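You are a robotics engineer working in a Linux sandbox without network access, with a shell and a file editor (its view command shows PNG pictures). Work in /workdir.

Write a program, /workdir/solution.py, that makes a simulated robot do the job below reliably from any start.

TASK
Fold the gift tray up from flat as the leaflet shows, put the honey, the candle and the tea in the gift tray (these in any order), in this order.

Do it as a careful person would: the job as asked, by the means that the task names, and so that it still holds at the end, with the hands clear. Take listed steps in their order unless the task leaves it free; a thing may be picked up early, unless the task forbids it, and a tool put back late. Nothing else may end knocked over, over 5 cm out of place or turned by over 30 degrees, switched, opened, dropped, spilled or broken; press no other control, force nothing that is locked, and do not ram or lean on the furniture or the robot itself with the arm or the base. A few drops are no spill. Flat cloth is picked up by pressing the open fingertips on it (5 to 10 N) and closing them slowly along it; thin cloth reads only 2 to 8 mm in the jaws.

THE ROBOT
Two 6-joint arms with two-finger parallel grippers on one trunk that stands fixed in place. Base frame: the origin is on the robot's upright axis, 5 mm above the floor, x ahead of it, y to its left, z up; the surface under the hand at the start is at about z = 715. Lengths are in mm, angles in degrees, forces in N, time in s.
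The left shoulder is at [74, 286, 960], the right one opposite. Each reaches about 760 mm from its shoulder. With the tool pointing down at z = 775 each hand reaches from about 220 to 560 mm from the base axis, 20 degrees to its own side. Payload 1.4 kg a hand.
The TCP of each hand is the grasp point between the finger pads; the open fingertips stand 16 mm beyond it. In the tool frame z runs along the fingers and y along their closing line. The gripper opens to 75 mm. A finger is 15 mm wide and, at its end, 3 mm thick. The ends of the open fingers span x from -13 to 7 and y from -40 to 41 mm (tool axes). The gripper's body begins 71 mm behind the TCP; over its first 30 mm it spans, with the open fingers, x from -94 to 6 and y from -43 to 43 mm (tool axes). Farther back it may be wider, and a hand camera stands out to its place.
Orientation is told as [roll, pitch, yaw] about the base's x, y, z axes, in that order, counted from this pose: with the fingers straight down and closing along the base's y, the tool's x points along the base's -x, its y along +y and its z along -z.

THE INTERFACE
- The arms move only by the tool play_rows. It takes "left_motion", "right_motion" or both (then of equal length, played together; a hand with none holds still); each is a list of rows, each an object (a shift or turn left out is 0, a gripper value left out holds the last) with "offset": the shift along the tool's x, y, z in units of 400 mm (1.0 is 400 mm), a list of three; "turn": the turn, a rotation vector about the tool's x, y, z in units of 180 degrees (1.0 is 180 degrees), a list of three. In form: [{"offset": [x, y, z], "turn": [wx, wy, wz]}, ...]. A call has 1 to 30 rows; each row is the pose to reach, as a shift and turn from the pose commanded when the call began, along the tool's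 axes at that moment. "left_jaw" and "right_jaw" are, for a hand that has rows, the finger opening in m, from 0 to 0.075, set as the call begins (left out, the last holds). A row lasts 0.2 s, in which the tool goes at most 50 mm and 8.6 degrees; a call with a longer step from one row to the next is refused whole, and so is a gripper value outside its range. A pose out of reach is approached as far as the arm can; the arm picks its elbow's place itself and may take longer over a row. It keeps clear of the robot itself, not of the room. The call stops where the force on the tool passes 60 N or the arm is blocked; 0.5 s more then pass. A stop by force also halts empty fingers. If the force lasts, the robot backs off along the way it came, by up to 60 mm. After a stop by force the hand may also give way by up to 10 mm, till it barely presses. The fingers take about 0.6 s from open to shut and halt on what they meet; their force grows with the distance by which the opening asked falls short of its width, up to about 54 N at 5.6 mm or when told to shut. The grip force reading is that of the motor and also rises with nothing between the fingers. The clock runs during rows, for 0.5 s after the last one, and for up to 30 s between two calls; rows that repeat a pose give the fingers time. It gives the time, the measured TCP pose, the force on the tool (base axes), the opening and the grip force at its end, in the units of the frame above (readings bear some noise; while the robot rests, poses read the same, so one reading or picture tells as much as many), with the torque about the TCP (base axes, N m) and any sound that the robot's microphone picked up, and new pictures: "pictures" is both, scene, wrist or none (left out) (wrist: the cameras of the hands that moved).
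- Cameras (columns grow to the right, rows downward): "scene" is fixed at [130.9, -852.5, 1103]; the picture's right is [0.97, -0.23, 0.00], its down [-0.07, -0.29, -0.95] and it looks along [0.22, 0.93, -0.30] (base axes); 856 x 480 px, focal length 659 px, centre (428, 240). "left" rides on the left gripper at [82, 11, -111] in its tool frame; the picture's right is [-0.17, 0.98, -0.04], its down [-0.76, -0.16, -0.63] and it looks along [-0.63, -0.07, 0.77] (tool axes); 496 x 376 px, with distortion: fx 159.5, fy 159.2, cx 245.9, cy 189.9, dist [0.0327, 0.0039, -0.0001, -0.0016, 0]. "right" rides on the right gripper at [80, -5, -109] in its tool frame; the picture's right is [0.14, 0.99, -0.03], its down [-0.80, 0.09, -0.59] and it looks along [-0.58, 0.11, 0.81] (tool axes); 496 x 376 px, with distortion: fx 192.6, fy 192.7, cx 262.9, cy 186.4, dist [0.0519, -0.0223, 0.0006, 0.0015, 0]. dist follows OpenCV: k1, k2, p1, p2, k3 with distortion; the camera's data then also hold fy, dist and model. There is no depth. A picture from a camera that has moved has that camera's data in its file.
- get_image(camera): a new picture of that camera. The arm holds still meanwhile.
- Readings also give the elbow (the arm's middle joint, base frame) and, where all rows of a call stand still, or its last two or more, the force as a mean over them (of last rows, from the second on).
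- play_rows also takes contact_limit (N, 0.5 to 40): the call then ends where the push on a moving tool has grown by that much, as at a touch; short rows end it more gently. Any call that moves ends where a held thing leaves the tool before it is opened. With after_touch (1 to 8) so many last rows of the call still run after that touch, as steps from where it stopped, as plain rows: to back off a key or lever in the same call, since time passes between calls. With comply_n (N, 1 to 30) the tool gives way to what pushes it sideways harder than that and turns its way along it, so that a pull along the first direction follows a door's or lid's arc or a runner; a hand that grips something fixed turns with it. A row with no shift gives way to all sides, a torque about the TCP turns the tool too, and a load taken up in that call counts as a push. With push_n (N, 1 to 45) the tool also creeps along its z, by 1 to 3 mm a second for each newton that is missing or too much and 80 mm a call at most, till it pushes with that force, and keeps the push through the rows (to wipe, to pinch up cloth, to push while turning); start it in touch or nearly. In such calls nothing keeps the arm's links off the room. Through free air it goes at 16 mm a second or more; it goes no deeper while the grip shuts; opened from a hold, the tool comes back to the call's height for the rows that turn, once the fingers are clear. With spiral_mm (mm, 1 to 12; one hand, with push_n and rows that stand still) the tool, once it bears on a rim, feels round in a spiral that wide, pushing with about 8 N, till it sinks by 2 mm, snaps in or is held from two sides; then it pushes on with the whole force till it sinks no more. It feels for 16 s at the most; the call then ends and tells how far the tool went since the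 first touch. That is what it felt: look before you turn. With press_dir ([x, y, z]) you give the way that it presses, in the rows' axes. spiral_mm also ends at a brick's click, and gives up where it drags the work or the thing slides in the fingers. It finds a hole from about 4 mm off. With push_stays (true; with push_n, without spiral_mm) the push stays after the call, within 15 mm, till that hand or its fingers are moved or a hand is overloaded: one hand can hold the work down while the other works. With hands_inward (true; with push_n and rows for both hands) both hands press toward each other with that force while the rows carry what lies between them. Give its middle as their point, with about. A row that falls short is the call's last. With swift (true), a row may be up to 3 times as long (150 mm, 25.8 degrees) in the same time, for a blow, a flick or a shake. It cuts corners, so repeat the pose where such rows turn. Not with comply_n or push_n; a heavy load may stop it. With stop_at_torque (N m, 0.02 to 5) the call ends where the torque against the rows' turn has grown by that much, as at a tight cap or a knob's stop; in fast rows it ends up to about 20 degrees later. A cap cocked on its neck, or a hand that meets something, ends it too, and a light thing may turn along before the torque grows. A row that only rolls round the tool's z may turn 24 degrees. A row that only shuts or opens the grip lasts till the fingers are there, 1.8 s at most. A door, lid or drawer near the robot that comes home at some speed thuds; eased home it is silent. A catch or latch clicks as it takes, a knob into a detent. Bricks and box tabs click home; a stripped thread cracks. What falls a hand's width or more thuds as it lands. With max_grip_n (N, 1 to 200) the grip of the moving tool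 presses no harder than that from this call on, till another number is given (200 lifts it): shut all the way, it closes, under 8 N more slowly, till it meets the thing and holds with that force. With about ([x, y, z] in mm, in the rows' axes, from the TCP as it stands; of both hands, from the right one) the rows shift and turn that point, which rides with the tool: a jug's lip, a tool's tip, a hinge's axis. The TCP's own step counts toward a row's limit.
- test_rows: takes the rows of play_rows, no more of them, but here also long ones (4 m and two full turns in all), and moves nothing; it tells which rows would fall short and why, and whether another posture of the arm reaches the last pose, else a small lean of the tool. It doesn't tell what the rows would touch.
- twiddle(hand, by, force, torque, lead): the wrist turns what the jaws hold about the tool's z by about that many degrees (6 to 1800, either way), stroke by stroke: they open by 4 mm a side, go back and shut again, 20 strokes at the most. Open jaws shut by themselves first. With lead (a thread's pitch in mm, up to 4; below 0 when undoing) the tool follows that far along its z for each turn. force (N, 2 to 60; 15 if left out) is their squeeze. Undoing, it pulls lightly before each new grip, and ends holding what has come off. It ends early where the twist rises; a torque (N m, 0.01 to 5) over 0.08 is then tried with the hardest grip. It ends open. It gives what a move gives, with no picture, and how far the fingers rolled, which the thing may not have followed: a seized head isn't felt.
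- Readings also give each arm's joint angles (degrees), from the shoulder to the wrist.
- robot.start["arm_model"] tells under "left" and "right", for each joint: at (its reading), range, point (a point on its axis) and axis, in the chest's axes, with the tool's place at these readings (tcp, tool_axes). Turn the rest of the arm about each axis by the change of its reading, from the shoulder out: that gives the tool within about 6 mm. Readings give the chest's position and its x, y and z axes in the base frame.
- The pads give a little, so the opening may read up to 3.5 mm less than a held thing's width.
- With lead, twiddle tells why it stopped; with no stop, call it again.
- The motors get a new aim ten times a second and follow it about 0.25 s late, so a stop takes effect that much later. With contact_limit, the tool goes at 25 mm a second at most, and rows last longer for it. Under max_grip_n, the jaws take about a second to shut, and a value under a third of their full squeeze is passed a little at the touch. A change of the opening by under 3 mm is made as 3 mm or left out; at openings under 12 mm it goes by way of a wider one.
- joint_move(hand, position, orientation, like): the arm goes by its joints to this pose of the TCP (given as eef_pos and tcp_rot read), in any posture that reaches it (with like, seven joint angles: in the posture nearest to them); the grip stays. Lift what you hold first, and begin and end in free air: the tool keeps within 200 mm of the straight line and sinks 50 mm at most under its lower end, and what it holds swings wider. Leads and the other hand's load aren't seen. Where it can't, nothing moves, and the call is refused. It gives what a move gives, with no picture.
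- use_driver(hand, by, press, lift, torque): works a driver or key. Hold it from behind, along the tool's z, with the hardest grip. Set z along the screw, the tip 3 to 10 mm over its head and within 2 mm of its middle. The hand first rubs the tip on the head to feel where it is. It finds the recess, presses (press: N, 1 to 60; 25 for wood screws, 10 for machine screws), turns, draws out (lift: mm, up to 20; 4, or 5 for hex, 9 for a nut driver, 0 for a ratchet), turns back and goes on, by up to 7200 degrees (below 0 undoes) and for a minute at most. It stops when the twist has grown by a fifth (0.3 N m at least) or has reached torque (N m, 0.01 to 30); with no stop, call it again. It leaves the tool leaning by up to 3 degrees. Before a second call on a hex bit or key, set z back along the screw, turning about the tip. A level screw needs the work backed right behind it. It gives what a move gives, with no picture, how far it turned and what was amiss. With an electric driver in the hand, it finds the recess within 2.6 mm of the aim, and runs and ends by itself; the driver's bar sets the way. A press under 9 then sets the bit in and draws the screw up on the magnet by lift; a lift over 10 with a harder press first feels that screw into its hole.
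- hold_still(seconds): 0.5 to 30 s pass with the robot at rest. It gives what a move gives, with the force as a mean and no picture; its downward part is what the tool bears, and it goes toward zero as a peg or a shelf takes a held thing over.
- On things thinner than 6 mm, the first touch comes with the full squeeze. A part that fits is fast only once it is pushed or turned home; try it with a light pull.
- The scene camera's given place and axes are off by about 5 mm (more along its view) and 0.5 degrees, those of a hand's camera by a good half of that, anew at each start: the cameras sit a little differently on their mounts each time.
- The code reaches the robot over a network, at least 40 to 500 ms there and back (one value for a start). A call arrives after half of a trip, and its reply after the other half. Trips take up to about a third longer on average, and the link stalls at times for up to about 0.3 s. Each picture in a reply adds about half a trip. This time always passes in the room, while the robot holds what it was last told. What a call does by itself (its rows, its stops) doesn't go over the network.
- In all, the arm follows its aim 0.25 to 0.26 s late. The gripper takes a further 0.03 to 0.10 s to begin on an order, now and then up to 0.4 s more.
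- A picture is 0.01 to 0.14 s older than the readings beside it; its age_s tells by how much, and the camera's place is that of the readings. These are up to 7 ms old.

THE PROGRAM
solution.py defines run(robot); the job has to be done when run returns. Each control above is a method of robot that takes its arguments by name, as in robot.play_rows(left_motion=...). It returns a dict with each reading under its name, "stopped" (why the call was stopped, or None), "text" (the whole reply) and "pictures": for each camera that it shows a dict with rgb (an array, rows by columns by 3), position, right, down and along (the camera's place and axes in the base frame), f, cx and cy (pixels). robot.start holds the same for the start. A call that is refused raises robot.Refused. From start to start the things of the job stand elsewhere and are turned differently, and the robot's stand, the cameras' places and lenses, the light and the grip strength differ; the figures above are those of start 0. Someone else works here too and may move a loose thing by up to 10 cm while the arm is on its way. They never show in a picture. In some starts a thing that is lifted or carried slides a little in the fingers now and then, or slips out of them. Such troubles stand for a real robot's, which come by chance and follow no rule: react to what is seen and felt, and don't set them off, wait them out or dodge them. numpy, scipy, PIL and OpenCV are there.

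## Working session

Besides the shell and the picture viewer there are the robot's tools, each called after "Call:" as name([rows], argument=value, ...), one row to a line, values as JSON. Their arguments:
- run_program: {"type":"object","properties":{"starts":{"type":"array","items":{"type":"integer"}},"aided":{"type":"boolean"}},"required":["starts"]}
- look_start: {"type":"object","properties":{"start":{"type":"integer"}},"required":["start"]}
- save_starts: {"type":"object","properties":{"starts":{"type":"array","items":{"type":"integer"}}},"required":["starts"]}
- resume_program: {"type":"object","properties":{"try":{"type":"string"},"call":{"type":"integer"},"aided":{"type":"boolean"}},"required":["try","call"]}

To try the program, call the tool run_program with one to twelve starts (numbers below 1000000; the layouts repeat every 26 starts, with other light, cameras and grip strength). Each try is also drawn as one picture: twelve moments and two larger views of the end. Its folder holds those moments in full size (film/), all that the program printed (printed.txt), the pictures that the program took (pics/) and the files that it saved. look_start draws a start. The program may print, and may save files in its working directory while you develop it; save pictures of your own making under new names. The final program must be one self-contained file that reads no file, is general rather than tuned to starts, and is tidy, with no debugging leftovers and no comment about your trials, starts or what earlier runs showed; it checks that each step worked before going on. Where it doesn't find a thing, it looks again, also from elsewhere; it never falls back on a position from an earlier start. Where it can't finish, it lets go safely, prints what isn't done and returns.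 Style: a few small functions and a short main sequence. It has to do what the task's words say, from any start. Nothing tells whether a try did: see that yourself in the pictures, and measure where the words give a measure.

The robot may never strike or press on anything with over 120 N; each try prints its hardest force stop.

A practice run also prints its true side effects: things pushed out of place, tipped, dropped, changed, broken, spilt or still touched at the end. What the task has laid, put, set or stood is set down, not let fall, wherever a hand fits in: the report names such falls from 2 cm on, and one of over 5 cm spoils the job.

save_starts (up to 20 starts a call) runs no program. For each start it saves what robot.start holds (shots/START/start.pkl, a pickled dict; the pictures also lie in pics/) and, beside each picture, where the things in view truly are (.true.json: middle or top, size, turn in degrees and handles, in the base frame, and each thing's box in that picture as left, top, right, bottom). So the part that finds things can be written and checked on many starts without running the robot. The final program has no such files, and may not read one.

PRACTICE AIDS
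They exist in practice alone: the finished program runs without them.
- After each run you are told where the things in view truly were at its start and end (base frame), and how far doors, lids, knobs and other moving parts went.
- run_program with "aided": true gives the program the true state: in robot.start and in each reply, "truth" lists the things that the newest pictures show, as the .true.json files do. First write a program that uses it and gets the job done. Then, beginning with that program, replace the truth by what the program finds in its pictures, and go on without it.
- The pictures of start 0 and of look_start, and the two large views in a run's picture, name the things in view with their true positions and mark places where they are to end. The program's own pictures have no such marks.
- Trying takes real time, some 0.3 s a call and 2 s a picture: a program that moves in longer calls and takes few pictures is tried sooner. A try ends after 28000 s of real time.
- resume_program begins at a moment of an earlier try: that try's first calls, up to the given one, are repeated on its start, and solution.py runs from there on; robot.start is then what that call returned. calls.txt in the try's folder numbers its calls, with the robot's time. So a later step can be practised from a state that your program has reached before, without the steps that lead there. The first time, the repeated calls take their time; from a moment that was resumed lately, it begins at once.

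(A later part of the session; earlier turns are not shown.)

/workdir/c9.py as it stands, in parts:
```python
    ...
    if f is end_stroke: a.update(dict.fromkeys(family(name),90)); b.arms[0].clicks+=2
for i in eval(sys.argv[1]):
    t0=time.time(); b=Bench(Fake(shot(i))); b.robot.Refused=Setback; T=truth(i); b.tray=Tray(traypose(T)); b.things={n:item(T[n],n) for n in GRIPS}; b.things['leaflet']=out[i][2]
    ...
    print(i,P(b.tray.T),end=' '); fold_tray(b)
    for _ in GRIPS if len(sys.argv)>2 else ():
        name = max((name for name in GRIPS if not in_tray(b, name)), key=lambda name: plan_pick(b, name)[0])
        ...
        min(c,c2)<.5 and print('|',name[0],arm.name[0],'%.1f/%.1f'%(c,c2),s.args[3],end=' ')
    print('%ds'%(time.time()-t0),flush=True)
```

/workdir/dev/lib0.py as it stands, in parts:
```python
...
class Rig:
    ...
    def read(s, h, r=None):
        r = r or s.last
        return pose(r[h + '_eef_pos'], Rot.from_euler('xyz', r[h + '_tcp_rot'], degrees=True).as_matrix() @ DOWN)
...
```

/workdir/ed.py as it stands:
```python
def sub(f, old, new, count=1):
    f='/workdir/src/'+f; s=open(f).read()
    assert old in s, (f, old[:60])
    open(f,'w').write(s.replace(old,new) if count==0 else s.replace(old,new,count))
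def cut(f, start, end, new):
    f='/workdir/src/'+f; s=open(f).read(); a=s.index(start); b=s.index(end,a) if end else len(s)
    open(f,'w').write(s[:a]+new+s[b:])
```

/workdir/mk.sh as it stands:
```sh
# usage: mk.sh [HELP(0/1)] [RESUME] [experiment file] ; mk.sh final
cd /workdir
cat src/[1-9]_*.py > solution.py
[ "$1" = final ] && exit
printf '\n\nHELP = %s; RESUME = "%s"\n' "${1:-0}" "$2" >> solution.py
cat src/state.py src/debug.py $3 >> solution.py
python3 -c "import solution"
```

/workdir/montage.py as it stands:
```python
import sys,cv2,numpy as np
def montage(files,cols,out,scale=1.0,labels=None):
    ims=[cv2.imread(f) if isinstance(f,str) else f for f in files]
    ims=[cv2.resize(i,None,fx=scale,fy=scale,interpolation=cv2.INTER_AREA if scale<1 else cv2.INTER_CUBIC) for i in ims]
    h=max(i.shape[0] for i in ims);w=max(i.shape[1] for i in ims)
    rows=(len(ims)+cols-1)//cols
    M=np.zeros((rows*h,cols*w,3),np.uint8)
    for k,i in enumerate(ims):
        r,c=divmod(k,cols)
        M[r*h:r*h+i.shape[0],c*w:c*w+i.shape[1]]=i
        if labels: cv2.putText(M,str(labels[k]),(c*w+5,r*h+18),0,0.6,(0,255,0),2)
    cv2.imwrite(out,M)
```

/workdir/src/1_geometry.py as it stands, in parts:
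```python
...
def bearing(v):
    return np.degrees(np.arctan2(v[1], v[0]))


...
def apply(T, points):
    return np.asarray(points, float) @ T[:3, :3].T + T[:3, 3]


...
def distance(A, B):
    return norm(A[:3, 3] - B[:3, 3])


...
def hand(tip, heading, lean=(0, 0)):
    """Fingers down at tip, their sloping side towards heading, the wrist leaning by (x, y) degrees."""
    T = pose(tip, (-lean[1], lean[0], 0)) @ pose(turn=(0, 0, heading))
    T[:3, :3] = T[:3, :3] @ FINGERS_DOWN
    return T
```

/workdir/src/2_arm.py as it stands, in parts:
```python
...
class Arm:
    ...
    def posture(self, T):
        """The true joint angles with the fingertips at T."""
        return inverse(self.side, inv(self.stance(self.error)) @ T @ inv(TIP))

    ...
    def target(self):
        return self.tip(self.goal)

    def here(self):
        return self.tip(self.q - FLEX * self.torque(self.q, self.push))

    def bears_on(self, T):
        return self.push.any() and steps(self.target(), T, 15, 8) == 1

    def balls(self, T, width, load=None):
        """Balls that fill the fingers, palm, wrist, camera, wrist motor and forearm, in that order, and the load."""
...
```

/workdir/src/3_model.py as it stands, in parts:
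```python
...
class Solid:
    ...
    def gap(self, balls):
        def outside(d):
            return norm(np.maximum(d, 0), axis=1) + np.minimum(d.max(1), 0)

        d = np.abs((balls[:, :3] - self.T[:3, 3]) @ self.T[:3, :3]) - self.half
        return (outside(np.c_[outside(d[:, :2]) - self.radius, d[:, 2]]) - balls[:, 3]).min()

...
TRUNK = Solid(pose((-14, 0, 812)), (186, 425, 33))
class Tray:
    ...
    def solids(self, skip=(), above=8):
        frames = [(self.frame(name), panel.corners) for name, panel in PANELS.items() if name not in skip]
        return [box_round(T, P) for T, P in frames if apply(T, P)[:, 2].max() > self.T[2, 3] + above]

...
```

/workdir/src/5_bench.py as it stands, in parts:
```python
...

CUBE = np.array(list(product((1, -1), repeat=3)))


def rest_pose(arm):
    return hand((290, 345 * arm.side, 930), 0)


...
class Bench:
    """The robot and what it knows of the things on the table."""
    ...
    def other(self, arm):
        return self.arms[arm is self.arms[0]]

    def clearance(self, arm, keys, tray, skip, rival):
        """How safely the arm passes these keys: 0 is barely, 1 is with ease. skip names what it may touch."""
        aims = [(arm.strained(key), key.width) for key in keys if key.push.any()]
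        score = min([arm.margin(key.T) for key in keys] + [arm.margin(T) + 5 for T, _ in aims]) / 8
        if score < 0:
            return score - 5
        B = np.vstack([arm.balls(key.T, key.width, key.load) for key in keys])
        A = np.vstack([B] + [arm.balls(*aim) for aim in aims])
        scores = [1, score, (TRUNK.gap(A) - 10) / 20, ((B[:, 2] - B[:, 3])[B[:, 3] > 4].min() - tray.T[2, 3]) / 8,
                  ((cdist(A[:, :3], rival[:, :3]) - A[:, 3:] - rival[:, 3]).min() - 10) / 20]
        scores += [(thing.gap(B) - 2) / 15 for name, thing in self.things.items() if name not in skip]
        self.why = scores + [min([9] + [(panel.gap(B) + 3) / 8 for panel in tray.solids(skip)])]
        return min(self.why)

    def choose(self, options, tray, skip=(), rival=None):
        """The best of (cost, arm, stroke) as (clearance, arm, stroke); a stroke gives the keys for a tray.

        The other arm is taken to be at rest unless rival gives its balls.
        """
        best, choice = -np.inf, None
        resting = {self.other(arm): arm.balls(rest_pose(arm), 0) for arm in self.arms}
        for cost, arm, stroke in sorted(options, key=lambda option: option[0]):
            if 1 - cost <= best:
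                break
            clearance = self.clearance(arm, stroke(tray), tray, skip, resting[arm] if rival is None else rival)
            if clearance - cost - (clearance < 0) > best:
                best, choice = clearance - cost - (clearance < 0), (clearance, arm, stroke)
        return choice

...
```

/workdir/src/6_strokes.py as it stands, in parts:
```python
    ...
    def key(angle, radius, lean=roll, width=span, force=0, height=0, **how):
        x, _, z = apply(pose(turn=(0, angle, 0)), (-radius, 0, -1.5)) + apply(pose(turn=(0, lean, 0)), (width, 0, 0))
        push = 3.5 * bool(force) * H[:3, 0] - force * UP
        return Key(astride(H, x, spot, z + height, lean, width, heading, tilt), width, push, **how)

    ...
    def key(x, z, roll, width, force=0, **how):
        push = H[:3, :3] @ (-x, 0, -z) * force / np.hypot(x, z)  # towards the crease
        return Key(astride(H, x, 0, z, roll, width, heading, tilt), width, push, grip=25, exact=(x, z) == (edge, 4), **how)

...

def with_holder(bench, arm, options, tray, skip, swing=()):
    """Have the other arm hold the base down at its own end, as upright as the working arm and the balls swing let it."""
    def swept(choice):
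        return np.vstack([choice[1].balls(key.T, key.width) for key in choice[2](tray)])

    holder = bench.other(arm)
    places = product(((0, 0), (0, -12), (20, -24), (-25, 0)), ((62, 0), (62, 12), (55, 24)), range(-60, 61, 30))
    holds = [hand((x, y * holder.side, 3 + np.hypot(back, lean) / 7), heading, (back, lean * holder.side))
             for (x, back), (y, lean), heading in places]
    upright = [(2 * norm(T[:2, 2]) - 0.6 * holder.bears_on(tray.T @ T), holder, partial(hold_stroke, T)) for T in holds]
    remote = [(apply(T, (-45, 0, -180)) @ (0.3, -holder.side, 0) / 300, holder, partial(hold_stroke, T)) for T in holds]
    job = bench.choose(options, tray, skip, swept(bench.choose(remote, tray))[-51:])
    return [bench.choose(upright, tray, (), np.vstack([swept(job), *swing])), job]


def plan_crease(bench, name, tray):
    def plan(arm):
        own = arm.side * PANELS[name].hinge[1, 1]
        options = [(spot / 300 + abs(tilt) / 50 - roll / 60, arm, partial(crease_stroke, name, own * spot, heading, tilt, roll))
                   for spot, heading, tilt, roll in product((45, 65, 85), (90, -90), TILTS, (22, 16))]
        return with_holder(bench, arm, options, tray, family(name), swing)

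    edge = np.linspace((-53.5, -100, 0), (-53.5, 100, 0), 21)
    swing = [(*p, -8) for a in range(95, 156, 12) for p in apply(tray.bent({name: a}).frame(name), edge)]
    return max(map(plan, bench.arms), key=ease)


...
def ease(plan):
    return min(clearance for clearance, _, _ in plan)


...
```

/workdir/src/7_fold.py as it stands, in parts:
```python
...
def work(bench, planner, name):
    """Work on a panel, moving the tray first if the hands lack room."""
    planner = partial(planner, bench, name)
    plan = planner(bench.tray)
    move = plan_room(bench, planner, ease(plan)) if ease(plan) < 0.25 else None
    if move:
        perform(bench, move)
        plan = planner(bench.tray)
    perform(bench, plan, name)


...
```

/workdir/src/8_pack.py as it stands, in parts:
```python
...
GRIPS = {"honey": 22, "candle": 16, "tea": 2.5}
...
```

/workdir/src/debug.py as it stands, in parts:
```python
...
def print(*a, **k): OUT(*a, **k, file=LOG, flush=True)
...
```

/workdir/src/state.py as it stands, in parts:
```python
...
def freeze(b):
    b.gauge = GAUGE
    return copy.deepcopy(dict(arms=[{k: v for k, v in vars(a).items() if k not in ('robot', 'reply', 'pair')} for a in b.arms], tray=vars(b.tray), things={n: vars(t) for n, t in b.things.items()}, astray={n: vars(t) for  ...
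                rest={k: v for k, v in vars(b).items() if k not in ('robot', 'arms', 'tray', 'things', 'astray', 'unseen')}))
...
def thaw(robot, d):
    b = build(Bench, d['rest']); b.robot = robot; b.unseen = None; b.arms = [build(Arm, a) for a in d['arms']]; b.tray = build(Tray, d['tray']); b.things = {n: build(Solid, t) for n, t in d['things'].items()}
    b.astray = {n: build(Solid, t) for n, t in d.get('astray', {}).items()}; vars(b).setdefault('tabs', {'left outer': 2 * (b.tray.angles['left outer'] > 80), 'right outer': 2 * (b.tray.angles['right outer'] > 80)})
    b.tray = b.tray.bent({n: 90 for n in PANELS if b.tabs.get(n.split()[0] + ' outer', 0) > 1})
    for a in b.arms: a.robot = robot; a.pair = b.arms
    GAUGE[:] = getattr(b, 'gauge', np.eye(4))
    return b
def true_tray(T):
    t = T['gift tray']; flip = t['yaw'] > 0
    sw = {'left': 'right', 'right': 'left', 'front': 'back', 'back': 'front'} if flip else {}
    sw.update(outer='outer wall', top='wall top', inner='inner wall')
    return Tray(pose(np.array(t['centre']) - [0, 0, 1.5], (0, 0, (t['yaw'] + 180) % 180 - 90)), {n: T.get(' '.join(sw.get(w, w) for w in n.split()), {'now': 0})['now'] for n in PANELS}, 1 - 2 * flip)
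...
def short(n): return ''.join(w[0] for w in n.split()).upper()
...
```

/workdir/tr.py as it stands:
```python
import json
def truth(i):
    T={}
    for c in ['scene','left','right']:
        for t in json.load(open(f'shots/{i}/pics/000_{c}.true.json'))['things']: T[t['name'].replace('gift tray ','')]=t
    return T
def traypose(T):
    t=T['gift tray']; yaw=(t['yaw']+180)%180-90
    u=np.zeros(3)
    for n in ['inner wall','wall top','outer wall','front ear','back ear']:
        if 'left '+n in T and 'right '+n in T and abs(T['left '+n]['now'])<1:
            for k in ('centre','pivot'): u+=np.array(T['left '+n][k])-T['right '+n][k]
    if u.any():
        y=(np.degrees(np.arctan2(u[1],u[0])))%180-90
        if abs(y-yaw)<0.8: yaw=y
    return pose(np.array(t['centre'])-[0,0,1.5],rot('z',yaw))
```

```bash
cd /workdir && cat > /tmp/p1.py <<'P'
s=open('/workdir/c9.py').read()
s=s[:s.index('    for _ in GRIPS if')]+"    print('%ds'%(time.time()-t0),flush=True)\n"
s=s.replace("for i in eval(",'''_choose=Bench.choose; WHY={}
def choose(b,options,tray,skip=(),rival=None):
    r=_choose(b,options,tray,skip,rival); WHY[id(r[2])]=(r,tray,skip,rival); return r
Bench.choose=choose
def why(b,plan):
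    c,arm,s=min(plan,key=lambda p:p[0]); _,tray,skip,rival=WHY[id(s)]; o=b.other(arm); rival=o.balls(rest_pose(o),0) if rival is None else rival; r=[]; keys=s(tray)
    for k in keys:
        b.why=[9,-5]; r.append((b.clearance(arm,[k],tray,skip,rival),int(np.argmin(b.why))))
    i=min(range(len(r)),key=lambda i:r[i][0]); k=keys[i]; B=arm.balls(k.T,k.width); what=(['-','joint','trunk','table','rival']+list(b.things)+['panel'])[r[i][1]]
    if what=='rival': G=cdist(B[:,:3],rival[:,:3])-B[:,3:]-rival[:,3]; u,v=np.unravel_index(G.argmin(),G.shape); ball='%d-%d'%(u,v%51)
    elif what=='joint': q=arm.posture(k.T); ball=np.argmin(np.minimum(q-arm.limits[:,0],arm.limits[:,1]-q))
    else: S=[b.things[what]] if what in b.things else [TRUNK] if what=='trunk' else tray.solids(skip); ball=np.argmin([min([99]+[s.gap(x[None]) for s in S]) for x in B])
    return '%s %.1f k%d %s %s'%(s.func.__name__[:4],c,i,what,ball)
_room=plan_room
def plan_room(b,planner,now):
    print('[%s %s]'%(short(planner.args[1]),why(b,planner(b.tray))),end=' '); pickle.dump((freeze(b),planner.args[1]),open('/tmp/c9_%d_%s.pkl'%(i,short(planner.args[1])),'wb')); return _room(b,planner,now)
for i in eval(''')
open('/workdir/c9.py','w').write(s)
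P
python3 /tmp/p1.py; cat > c9.sh <<'P'
cd /workdir; (timeout 570 python3 c9.py "($1)[::2]" > /tmp/c9a.txt 2>&1 & timeout 570 python3 c9.py "($1)[1::2]" > /tmp/c9b.txt 2>&1; wait); cat /tmp/c9a.txt /tmp/c9b.txt | sort -n | sed 's/  / /g' | cut -c1-360
P
sh c9.sh 0,3,4,6,7,8,9,10,11,12,13,14,15,17,18,19,21,23
```

```text
0 (276,-35,5) g>(381,-15,0) [LBE ear_ 0.1 k1 leaflet 19] g>(381,-15,11) [RFE hold 0.2 k1 rival 35-42] g>(381,-15,0) [LO end_ 0.1 k22 rival 44-44] g>(381,-15,11) [RO nudg 0.2 k3 candle 18] g>(381,-15,0) [RO end_ -0.8 k5 candle 29] g>(351,65,0) 56s
3 (402,82,0) [LBE hold 0.2 k1 rival 37-42] g>(402,82,-12) rfee:0.3 [RO hold -0.3 k4 panel 9] g>(342,62,-12) 47s
4 (386,106,-13) g>(386,66,-1) [LBE hold 0.2 k1 rival 37-42] g>(386,26,-1) [RO end_ 0.1 k3 candle 32] g>(386,26,10) 26s
6 (446,70,0) g>(416,50,0) [LBE hold 0.2 k1 rival 37-42] g>(401,30,0) [RO nudg 0.2 k3 tea 35] g>(401,70,0) [RO hold 0.1 k4 rival 44-44] roe:0.1 26s
7 (457,69,5) g>(412,89,5) [RO end_ -0.5 k16 rival 44-44] g>(457,9,-18) roe:0.4 81s
8 (349,48,15) g>(364,68,3) [FW hold 0.2 k4 rival 3-50] g>(379,68,15) [LBE hold -0.2 k0 rival 37-44] g>(364,88,9) [RFE hold 0.2 k1 rival 35-42] g>(364,68,3) [RO end_ -0.3 k16 rival 44-44] g>(349,68,-14) 66s
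9 (353,17,-8) g>(383,17,-2) [RO end_ -0.3 k5 tea 26] g>(353,57,-2) 26s
10 (332,169,28) g>(377,129,-1) [LBE hold 0.2 k1 rival 37-42] g>(377,49,-1) [RFE hold 0.2 k1 rival 35-42] g>(377,49,-13) [RBE hold 0.2 k1 rival 44-44] g>(377,49,-1) [LO hold 0.1 k4 panel 22] g>(377,9,-7) roe:0.3 25s
11 (396,-99,-6) g>(381,-19,0) [LBE ear_ -0.2 k13 rival 42-42] g>(381,21,0) 11s
12 (411,-2,23) g>(381,58,0) rfee:0.3 [RO end_ -0.7 k3 tea 35] g>(426,18,17) 89s
13 (333,-120,-14) g>(378,-60,-2) [LO end_ 0.1 k22 rival 44-44] loe:0.1 25s
14 (387,-151,-4) [LO hold 0.1 k4 panel 22] loe:0.1 24s
15 (394,14,-36) g>(379,34,0) fwc:0.4 [LO end_ 0.2 k22 rival 44-44] g>(379,34,11) [RO end_ -0.4 k16 rival 44-44] g>(379,34,-24) roe:0.4 105s
17 (377,188,36) g>(377,148,12) [LFE hold 0.1 k0 rival 3-42] g>(377,128,6) [LBE hold 0.2 k1 rival 37-42] g>(362,128,18) [RO nudg 0.2 k3 tea 29] g>(392,128,0) [RO end_ -0.6 k5 tea 26] g>(362,188,-11) roe:0.0 94s
18 (455,-126,-32) g>(455,-126,-14) [LFE hold -1.1 k2 rival 41-42] g>(440,-86,-20) [LBE ear_ -0.9 k9 rival 42-42] g>(470,-86,-2) [LO hold 0.1 k4 panel 22] g>(470,-26,-8) 31s
19 (295,69,35) g>(340,69,0) [FW wall 0.2 k1 trunk 5] g>(340,109,11) lfee:0.3 [LO end_ 0.2 k3 leaflet 44] g>(385,129,17) [RO end_ -0.9 k22 rival 44-44] roe:-0.9 126s
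21 (351,-26,50) fww:0.3 g>(381,-6,2) [RFE hold 0.2 k1 rival 35-42] g>(381,34,2) [LO end_ 0.1 k4 honey 31] g>(381,-6,2) 23s
23 (418,-181,40) g>(388,-41,-1) 0.5 [FW hold 0.2 k4 rival 15-6] g>(358,-1,-7) [RFE hold 0.2 k1 rival 35-42] g>(388,-1,-1) 33s
```

```bash
cd /workdir && cat > e5.py <<'P'
exec(open('env2.py').read())
rows=[]
for d in sorted(glob.glob('runs/0[5-9]*')):
    if int(d[5:8])<int(sys.argv[1]): continue
    try: D=pickle.load(open(d+'/data.pkl','rb')); R=pickle.load(open(d+'/record.pkl','rb')); b=thaw(None,R[-1]['state'])
    except Exception as e: continue
    for i,x in enumerate(D):
        if abs(x['push'][2]+32)<.01 and abs(norm(x['push'][:2])-3)<.01:
            a=b.arms[x['side']<0]; a.q,a.goal,a.push=x['q'],x['goal'],x['push']; W=inv(x['tray']); G=W@a.target(); H=W@a.here()
            t=[true_tray(r['truth']).T for r in (max((r for r in R if r['n']<x['n']),key=lambda r:r['n']),min((r for r in R if r['n']>x['n']),key=lambda r:r['n'],default=R[-1]))]
            rows.append((round(np.degrees(-G[0,2])),round(np.degrees(-G[1,2])*a.side),round(bearing(-G[:3,0])*a.side),round(G[0,3]),d[5:8]+d[-2:],x['n'],tuple((H-G)[:3,3].round().astype(int).tolist()),round(distance(*t))))
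from itertools import groupby
for k,g in groupby(sorted(rows),key=lambda r:r[:4]): print(k,' '.join('%d,%d,%d/%d'%(*r[6],r[7])+('@%s:%d'%r[4:6] if r[7]>6 else '') for r in g))
P
python3 e5.py 55
```

```text
(-12, 12, 1, 0) -4,1,-2/1
(-12, 23, -60, 0) -1,4,1/0
(-12, 23, 57, 0) 1,-3,-2/0
(0, 0, -60, 0) 1,-3,1/0 -1,-2,1/0 3,-3,-1/0 2,-4,2/0
(0, 0, 0, 0) 0,3,4/0 2,5,4/0 0,2,4/0 2,3,0/0 1,2,2/0 -2,2,3/0 2,0,1/0 -1,2,1/0 1,2,4/0
(0, 12, -29, 0) 0,0,-3/0
(0, 12, 0, -25) -2,1,-4/0 1,3,2/4
(0, 12, 0, 0) 1,-1,-2/0 -1,-1,-2/0 -1,1,0/0 -1,-3,-2/0 0,5,4/0 -3,1,-1/0 -2,3,0/0
(0, 12, 29, 0) -3,2,3/0 0,4,2/0
(0, 12, 59, -25) -3,0,-2/0 0,0,-1/1 -4,-2,0/0 -3,0,1/0 2,-1,0/1 1,3,2/0
(0, 23, -58, -25) -5,2,-6/0
(0, 23, 0, 0) 5,-3,-3/2 12,-1,-2/1 5,1,-1/0 -2,0,-2/0
(0, 23, 58, -25) -2,2,1/0 -4,3,2/1
(0, 23, 58, 0) 1,-2,-1/0 -2,-1,-2/0 31,1,3/41@064t0:469 -1,0,1/0
```

```bash
cd /workdir && cp -r src /tmp/src_a && cat > /tmp/p1.py <<'P'
import sys; sys.path.insert(0,'/workdir')
from ed import *
cut('6_strokes.py','def with_holder','def plan_crease','''def with_holder(bench, arm, options, tray, skip, swing=()):
    """Have the other arm hold the base down at its own end, as upright as the working arm and the balls swing let it."""
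    holder, holds, rival = bench.other(arm), [], None
    for (x, back), (y, lean), heading in product(((0, 0), (0, -12), (20, -24), (-25, 0)), ((62, 0), (62, 12), (55, 24)),
                                                 range(-90, 61, 30)):
        T = hand((x, y * holder.side, 3 + np.hypot(back, lean) / 7), heading * holder.side, (back, lean * holder.side))
        holds.append((2 * norm(T[:2, 2]) - 0.6 * holder.bears_on(tray.T @ T), holder, partial(hold_stroke, T)))
    for _ in range(2):
        job = bench.choose(options, tray, skip, rival)
        hold = bench.choose(holds, tray, (), np.vstack([*(arm.balls(key.T, key.width) for key in job[2](tray)), *swing]))
        rival = holder.balls(hold[2](tray)[-1].T, 0)
        if hold[0] >= min(job[0], 0.5):
            break
    return [hold, job]


''')
sub('5_bench.py','''        B = np.vstack([arm.balls(key.T, key.width, key.load) for key in keys])
        A = np.vstack([B] + [arm.balls(*aim) for aim in aims])
''','''        passed = [arm.balls(key.T, key.width, key.load) for key in keys]
        met = passed[-1:] if keys[-1].push.any() else passed  # a holding hand is in place before the other one comes
        A, B = np.vstack(met + [arm.balls(*aim) for aim in aims]), np.vstack(passed)
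''')
sub('5_bench.py','''            if clearance - cost - (clearance < 0) > best:
                best, choice = clearance - cost - (clearance < 0), (clearance, arm, stroke)
''','''            merit = clearance - cost - 0.3 * (clearance < TIGHT) - (clearance < 0)
            if merit > best:
                best, choice = merit, (clearance, arm, stroke)
''')
sub('5_bench.py','''CUBE = np.array(list(product((1, -1), repeat=3)))
''','''CUBE = np.array(list(product((1, -1), repeat=3)))
TIGHT = 0.25  # a clearance under this is worth some trouble to avoid
''')
sub('7_fold.py','ease(plan) < 0.25 else','ease(plan) < TIGHT else')
P
python3 /tmp/p1.py; sh c9.sh 0,3,4,6,7,8,9,10,11,12,13,14,15,17,18,19,21,23
```

```text
0 (276,-35,5) g>(381,-15,0) [FW hold 0.2 k4 panel 12] g>(411,-15,11) [BW hold 0.1 k4 rival 24-42] g>(381,25,0) [LBE ear_ -0.6 k1 leaflet 19] g>(381,25,11) roe:0.4 59s
3 (402,82,0) [RO end_ -0.0 k2 tea 23] g>(372,82,-12) 24s
4 (386,106,-13) g>(386,66,-1) 10s
6 (446,70,0) g>(416,50,0) [RO end_ -0.5 k3 tea 35] g>(416,50,11) 14s
7 (457,69,5) g>(412,89,5) 10s
8 (349,48,15) g>(364,68,3) lbee:0.3 14s
9 (353,17,-8) g>(383,17,-2) [FW hold 0.2 k0 rival 35-44] g>(413,17,9) ron:0.3 [RO end_ -0.7 k5 tea 32] g>(383,57,9) 44s
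10 (332,169,28) g>(377,129,-1) [RBE ear_ -0.8 k3 candle 22] g>(377,69,-13) 20s
11 (396,-99,-6) g>(381,-19,0) [FW hold 0.2 k4 panel 12] g>(411,-59,5) [LBE ear_ -0.1 k3 honey 8] g>(381,21,0) 38s
12 (411,-2,23) g>(381,58,0) [RO end_ -0.7 k3 tea 35] g>(381,58,11) 15s
13 (333,-120,-14) g>(378,-60,-2) 10s
14 (387,-151,-4) rfee:0.3 rbee:0.3 12s
15 (394,14,-36) g>(379,34,0) fwc:0.4 8s
17 (377,188,36) g>(377,148,12) bwc:0.4 11s
18 (455,-126,-32) g>(455,-126,-14) [LFE ear_ -0.9 k1 honey 3] g>(440,-86,-20) lbee:0.3 13s
19 (295,69,35) g>(340,69,0) [FW wall 0.2 k1 trunk 5] g>(340,109,11) lfee:0.3 [LO end_ 0.2 k3 leaflet 44] g>(325,109,0) [RO end_ 0.0 k5 candle 26] g>(355,109,5) roe:0.4 44s
21 (351,-26,50) fww:0.3 g>(381,-6,2) [FW hold 0.0 k0 rival 37-44] g>(381,34,-9) 38s
23 (418,-181,40) g>(388,-41,-1) 0.5 8s
```

```bash
cd /workdir && cat > /tmp/p1.py <<'P'
import sys; sys.path.insert(0,'/workdir')
from ed import *
cut('6_strokes.py','def with_holder','def plan_crease','''def with_holder(bench, arm, options, tray, skip, swing=()):
    """Have the other arm hold the base down at its own end, as upright as the working arm and the balls swing let it."""
    holder = bench.other(arm)
    places = product(((0, 0), (0, -12), (20, -24), (-25, 0)), ((62, 0), (62, 12), (55, 24)), range(-90, 61, 30))
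    spots = [hand((x, y * holder.side, 3 + np.hypot(back, lean) / 7), heading * holder.side, (back, lean * holder.side))
             for (x, back), (y, lean), heading in places]
    holds = [(2 * norm(T[:2, 2]) - 0.6 * holder.bears_on(tray.T @ T), holder, partial(hold_stroke, T)) for T in spots]
    spot = min(spots, key=lambda T: apply(T, (-45, 0, -180)) @ (0.3, -holder.side, 0))  # the one most out of the way
    for _ in range(2):
        job = bench.choose(options, tray, skip, holder.balls(tray.T @ spot, 0))
        hold = bench.choose(holds, tray, (), np.vstack([*(arm.balls(key.T, key.width) for key in job[2](tray)), *swing]))
        spot = hold[2].args[0]
        if job[0] > 0.7:
            break
    return [hold, job]


''')
P
python3 /tmp/p1.py; sh c9.sh 'list(range(26))'
```

```text
0 (276,-35,5) g>(381,-15,0) [LBE ear_ 0.2 k1 leaflet 19] g>(381,-15,11) rbee:0.3 [RO end_ -0.4 k5 candle 32] g>(381,25,0) 33s
1 (331,6,-36) g>(376,6,0) 10s
2 (343,-14,-1) g>(388,-14,-1) 12s
3 (402,82,0) [RO end_ -0.0 k2 tea 23] g>(372,82,-12) 24s
4 (386,106,-13) g>(386,66,-1) 9s
5 (424,81,-8) g>(394,41,-2) 10s
6 (446,70,0) g>(416,50,0) [RO end_ -0.5 k3 tea 35] g>(416,50,11) 19s
7 (457,69,5) g>(412,89,5) 11s
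8 (349,48,15) g>(364,68,3) lbee:0.3 16s
9 (353,17,-8) g>(383,17,-2) 11s
10 (332,169,28) g>(377,129,-1) fwc:0.3 [RBE ear_ -0.8 k3 candle 22] g>(377,69,-13) loe:0.3 32s
11 (396,-99,-6) g>(381,-19,0) [LBE ear_ -0.3 k1 honey 16] g>(381,21,0) 17s
12 (411,-2,23) g>(381,58,0) rfee:0.3 [RO end_ -0.7 k3 tea 35] g>(381,58,11) 17s
13 (333,-120,-14) g>(378,-60,-2) 10s
14 (387,-151,-4) rfee:0.3 13s
15 (394,14,-36) g>(379,34,0) 8s
16 (337,-103,5) g>(382,-23,0) 10s
17 (377,188,36) g>(377,148,12) 12s
18 (455,-126,-32) g>(455,-126,-14) [LFE ear_ -0.9 k1 honey 3] g>(440,-86,-20) lbee:0.3 rbee:0.3 19s
19 (295,69,35) g>(340,69,0) [FW wall 0.2 k1 trunk 5] g>(340,109,11) lfee:0.3 [RFE hold 0.1 k1 rival 35-42] g>(370,129,17) [LO end_ -0.1 k4 trunk 42] g>(325,89,0) [RO end_ -0.1 k3 tea 29] g>(430,129,23) 131s
20 (374,-103,-9) g>(389,-23,2) 8s
21 (351,-26,50) fww:0.3 g>(381,-6,2) 14s
22 (429,-24,45) g>(384,-4,-2) 7s
23 (418,-181,40) g>(388,-41,-1) 0.5 10s
24 (474,-68,5) fww:0.3 g>(429,-48,0) 11s
25 (416,-82,-6) g>(386,-42,0) 9s
```

```bash
cd /workdir && sh mk.sh 0
```

```text
(no output)
```

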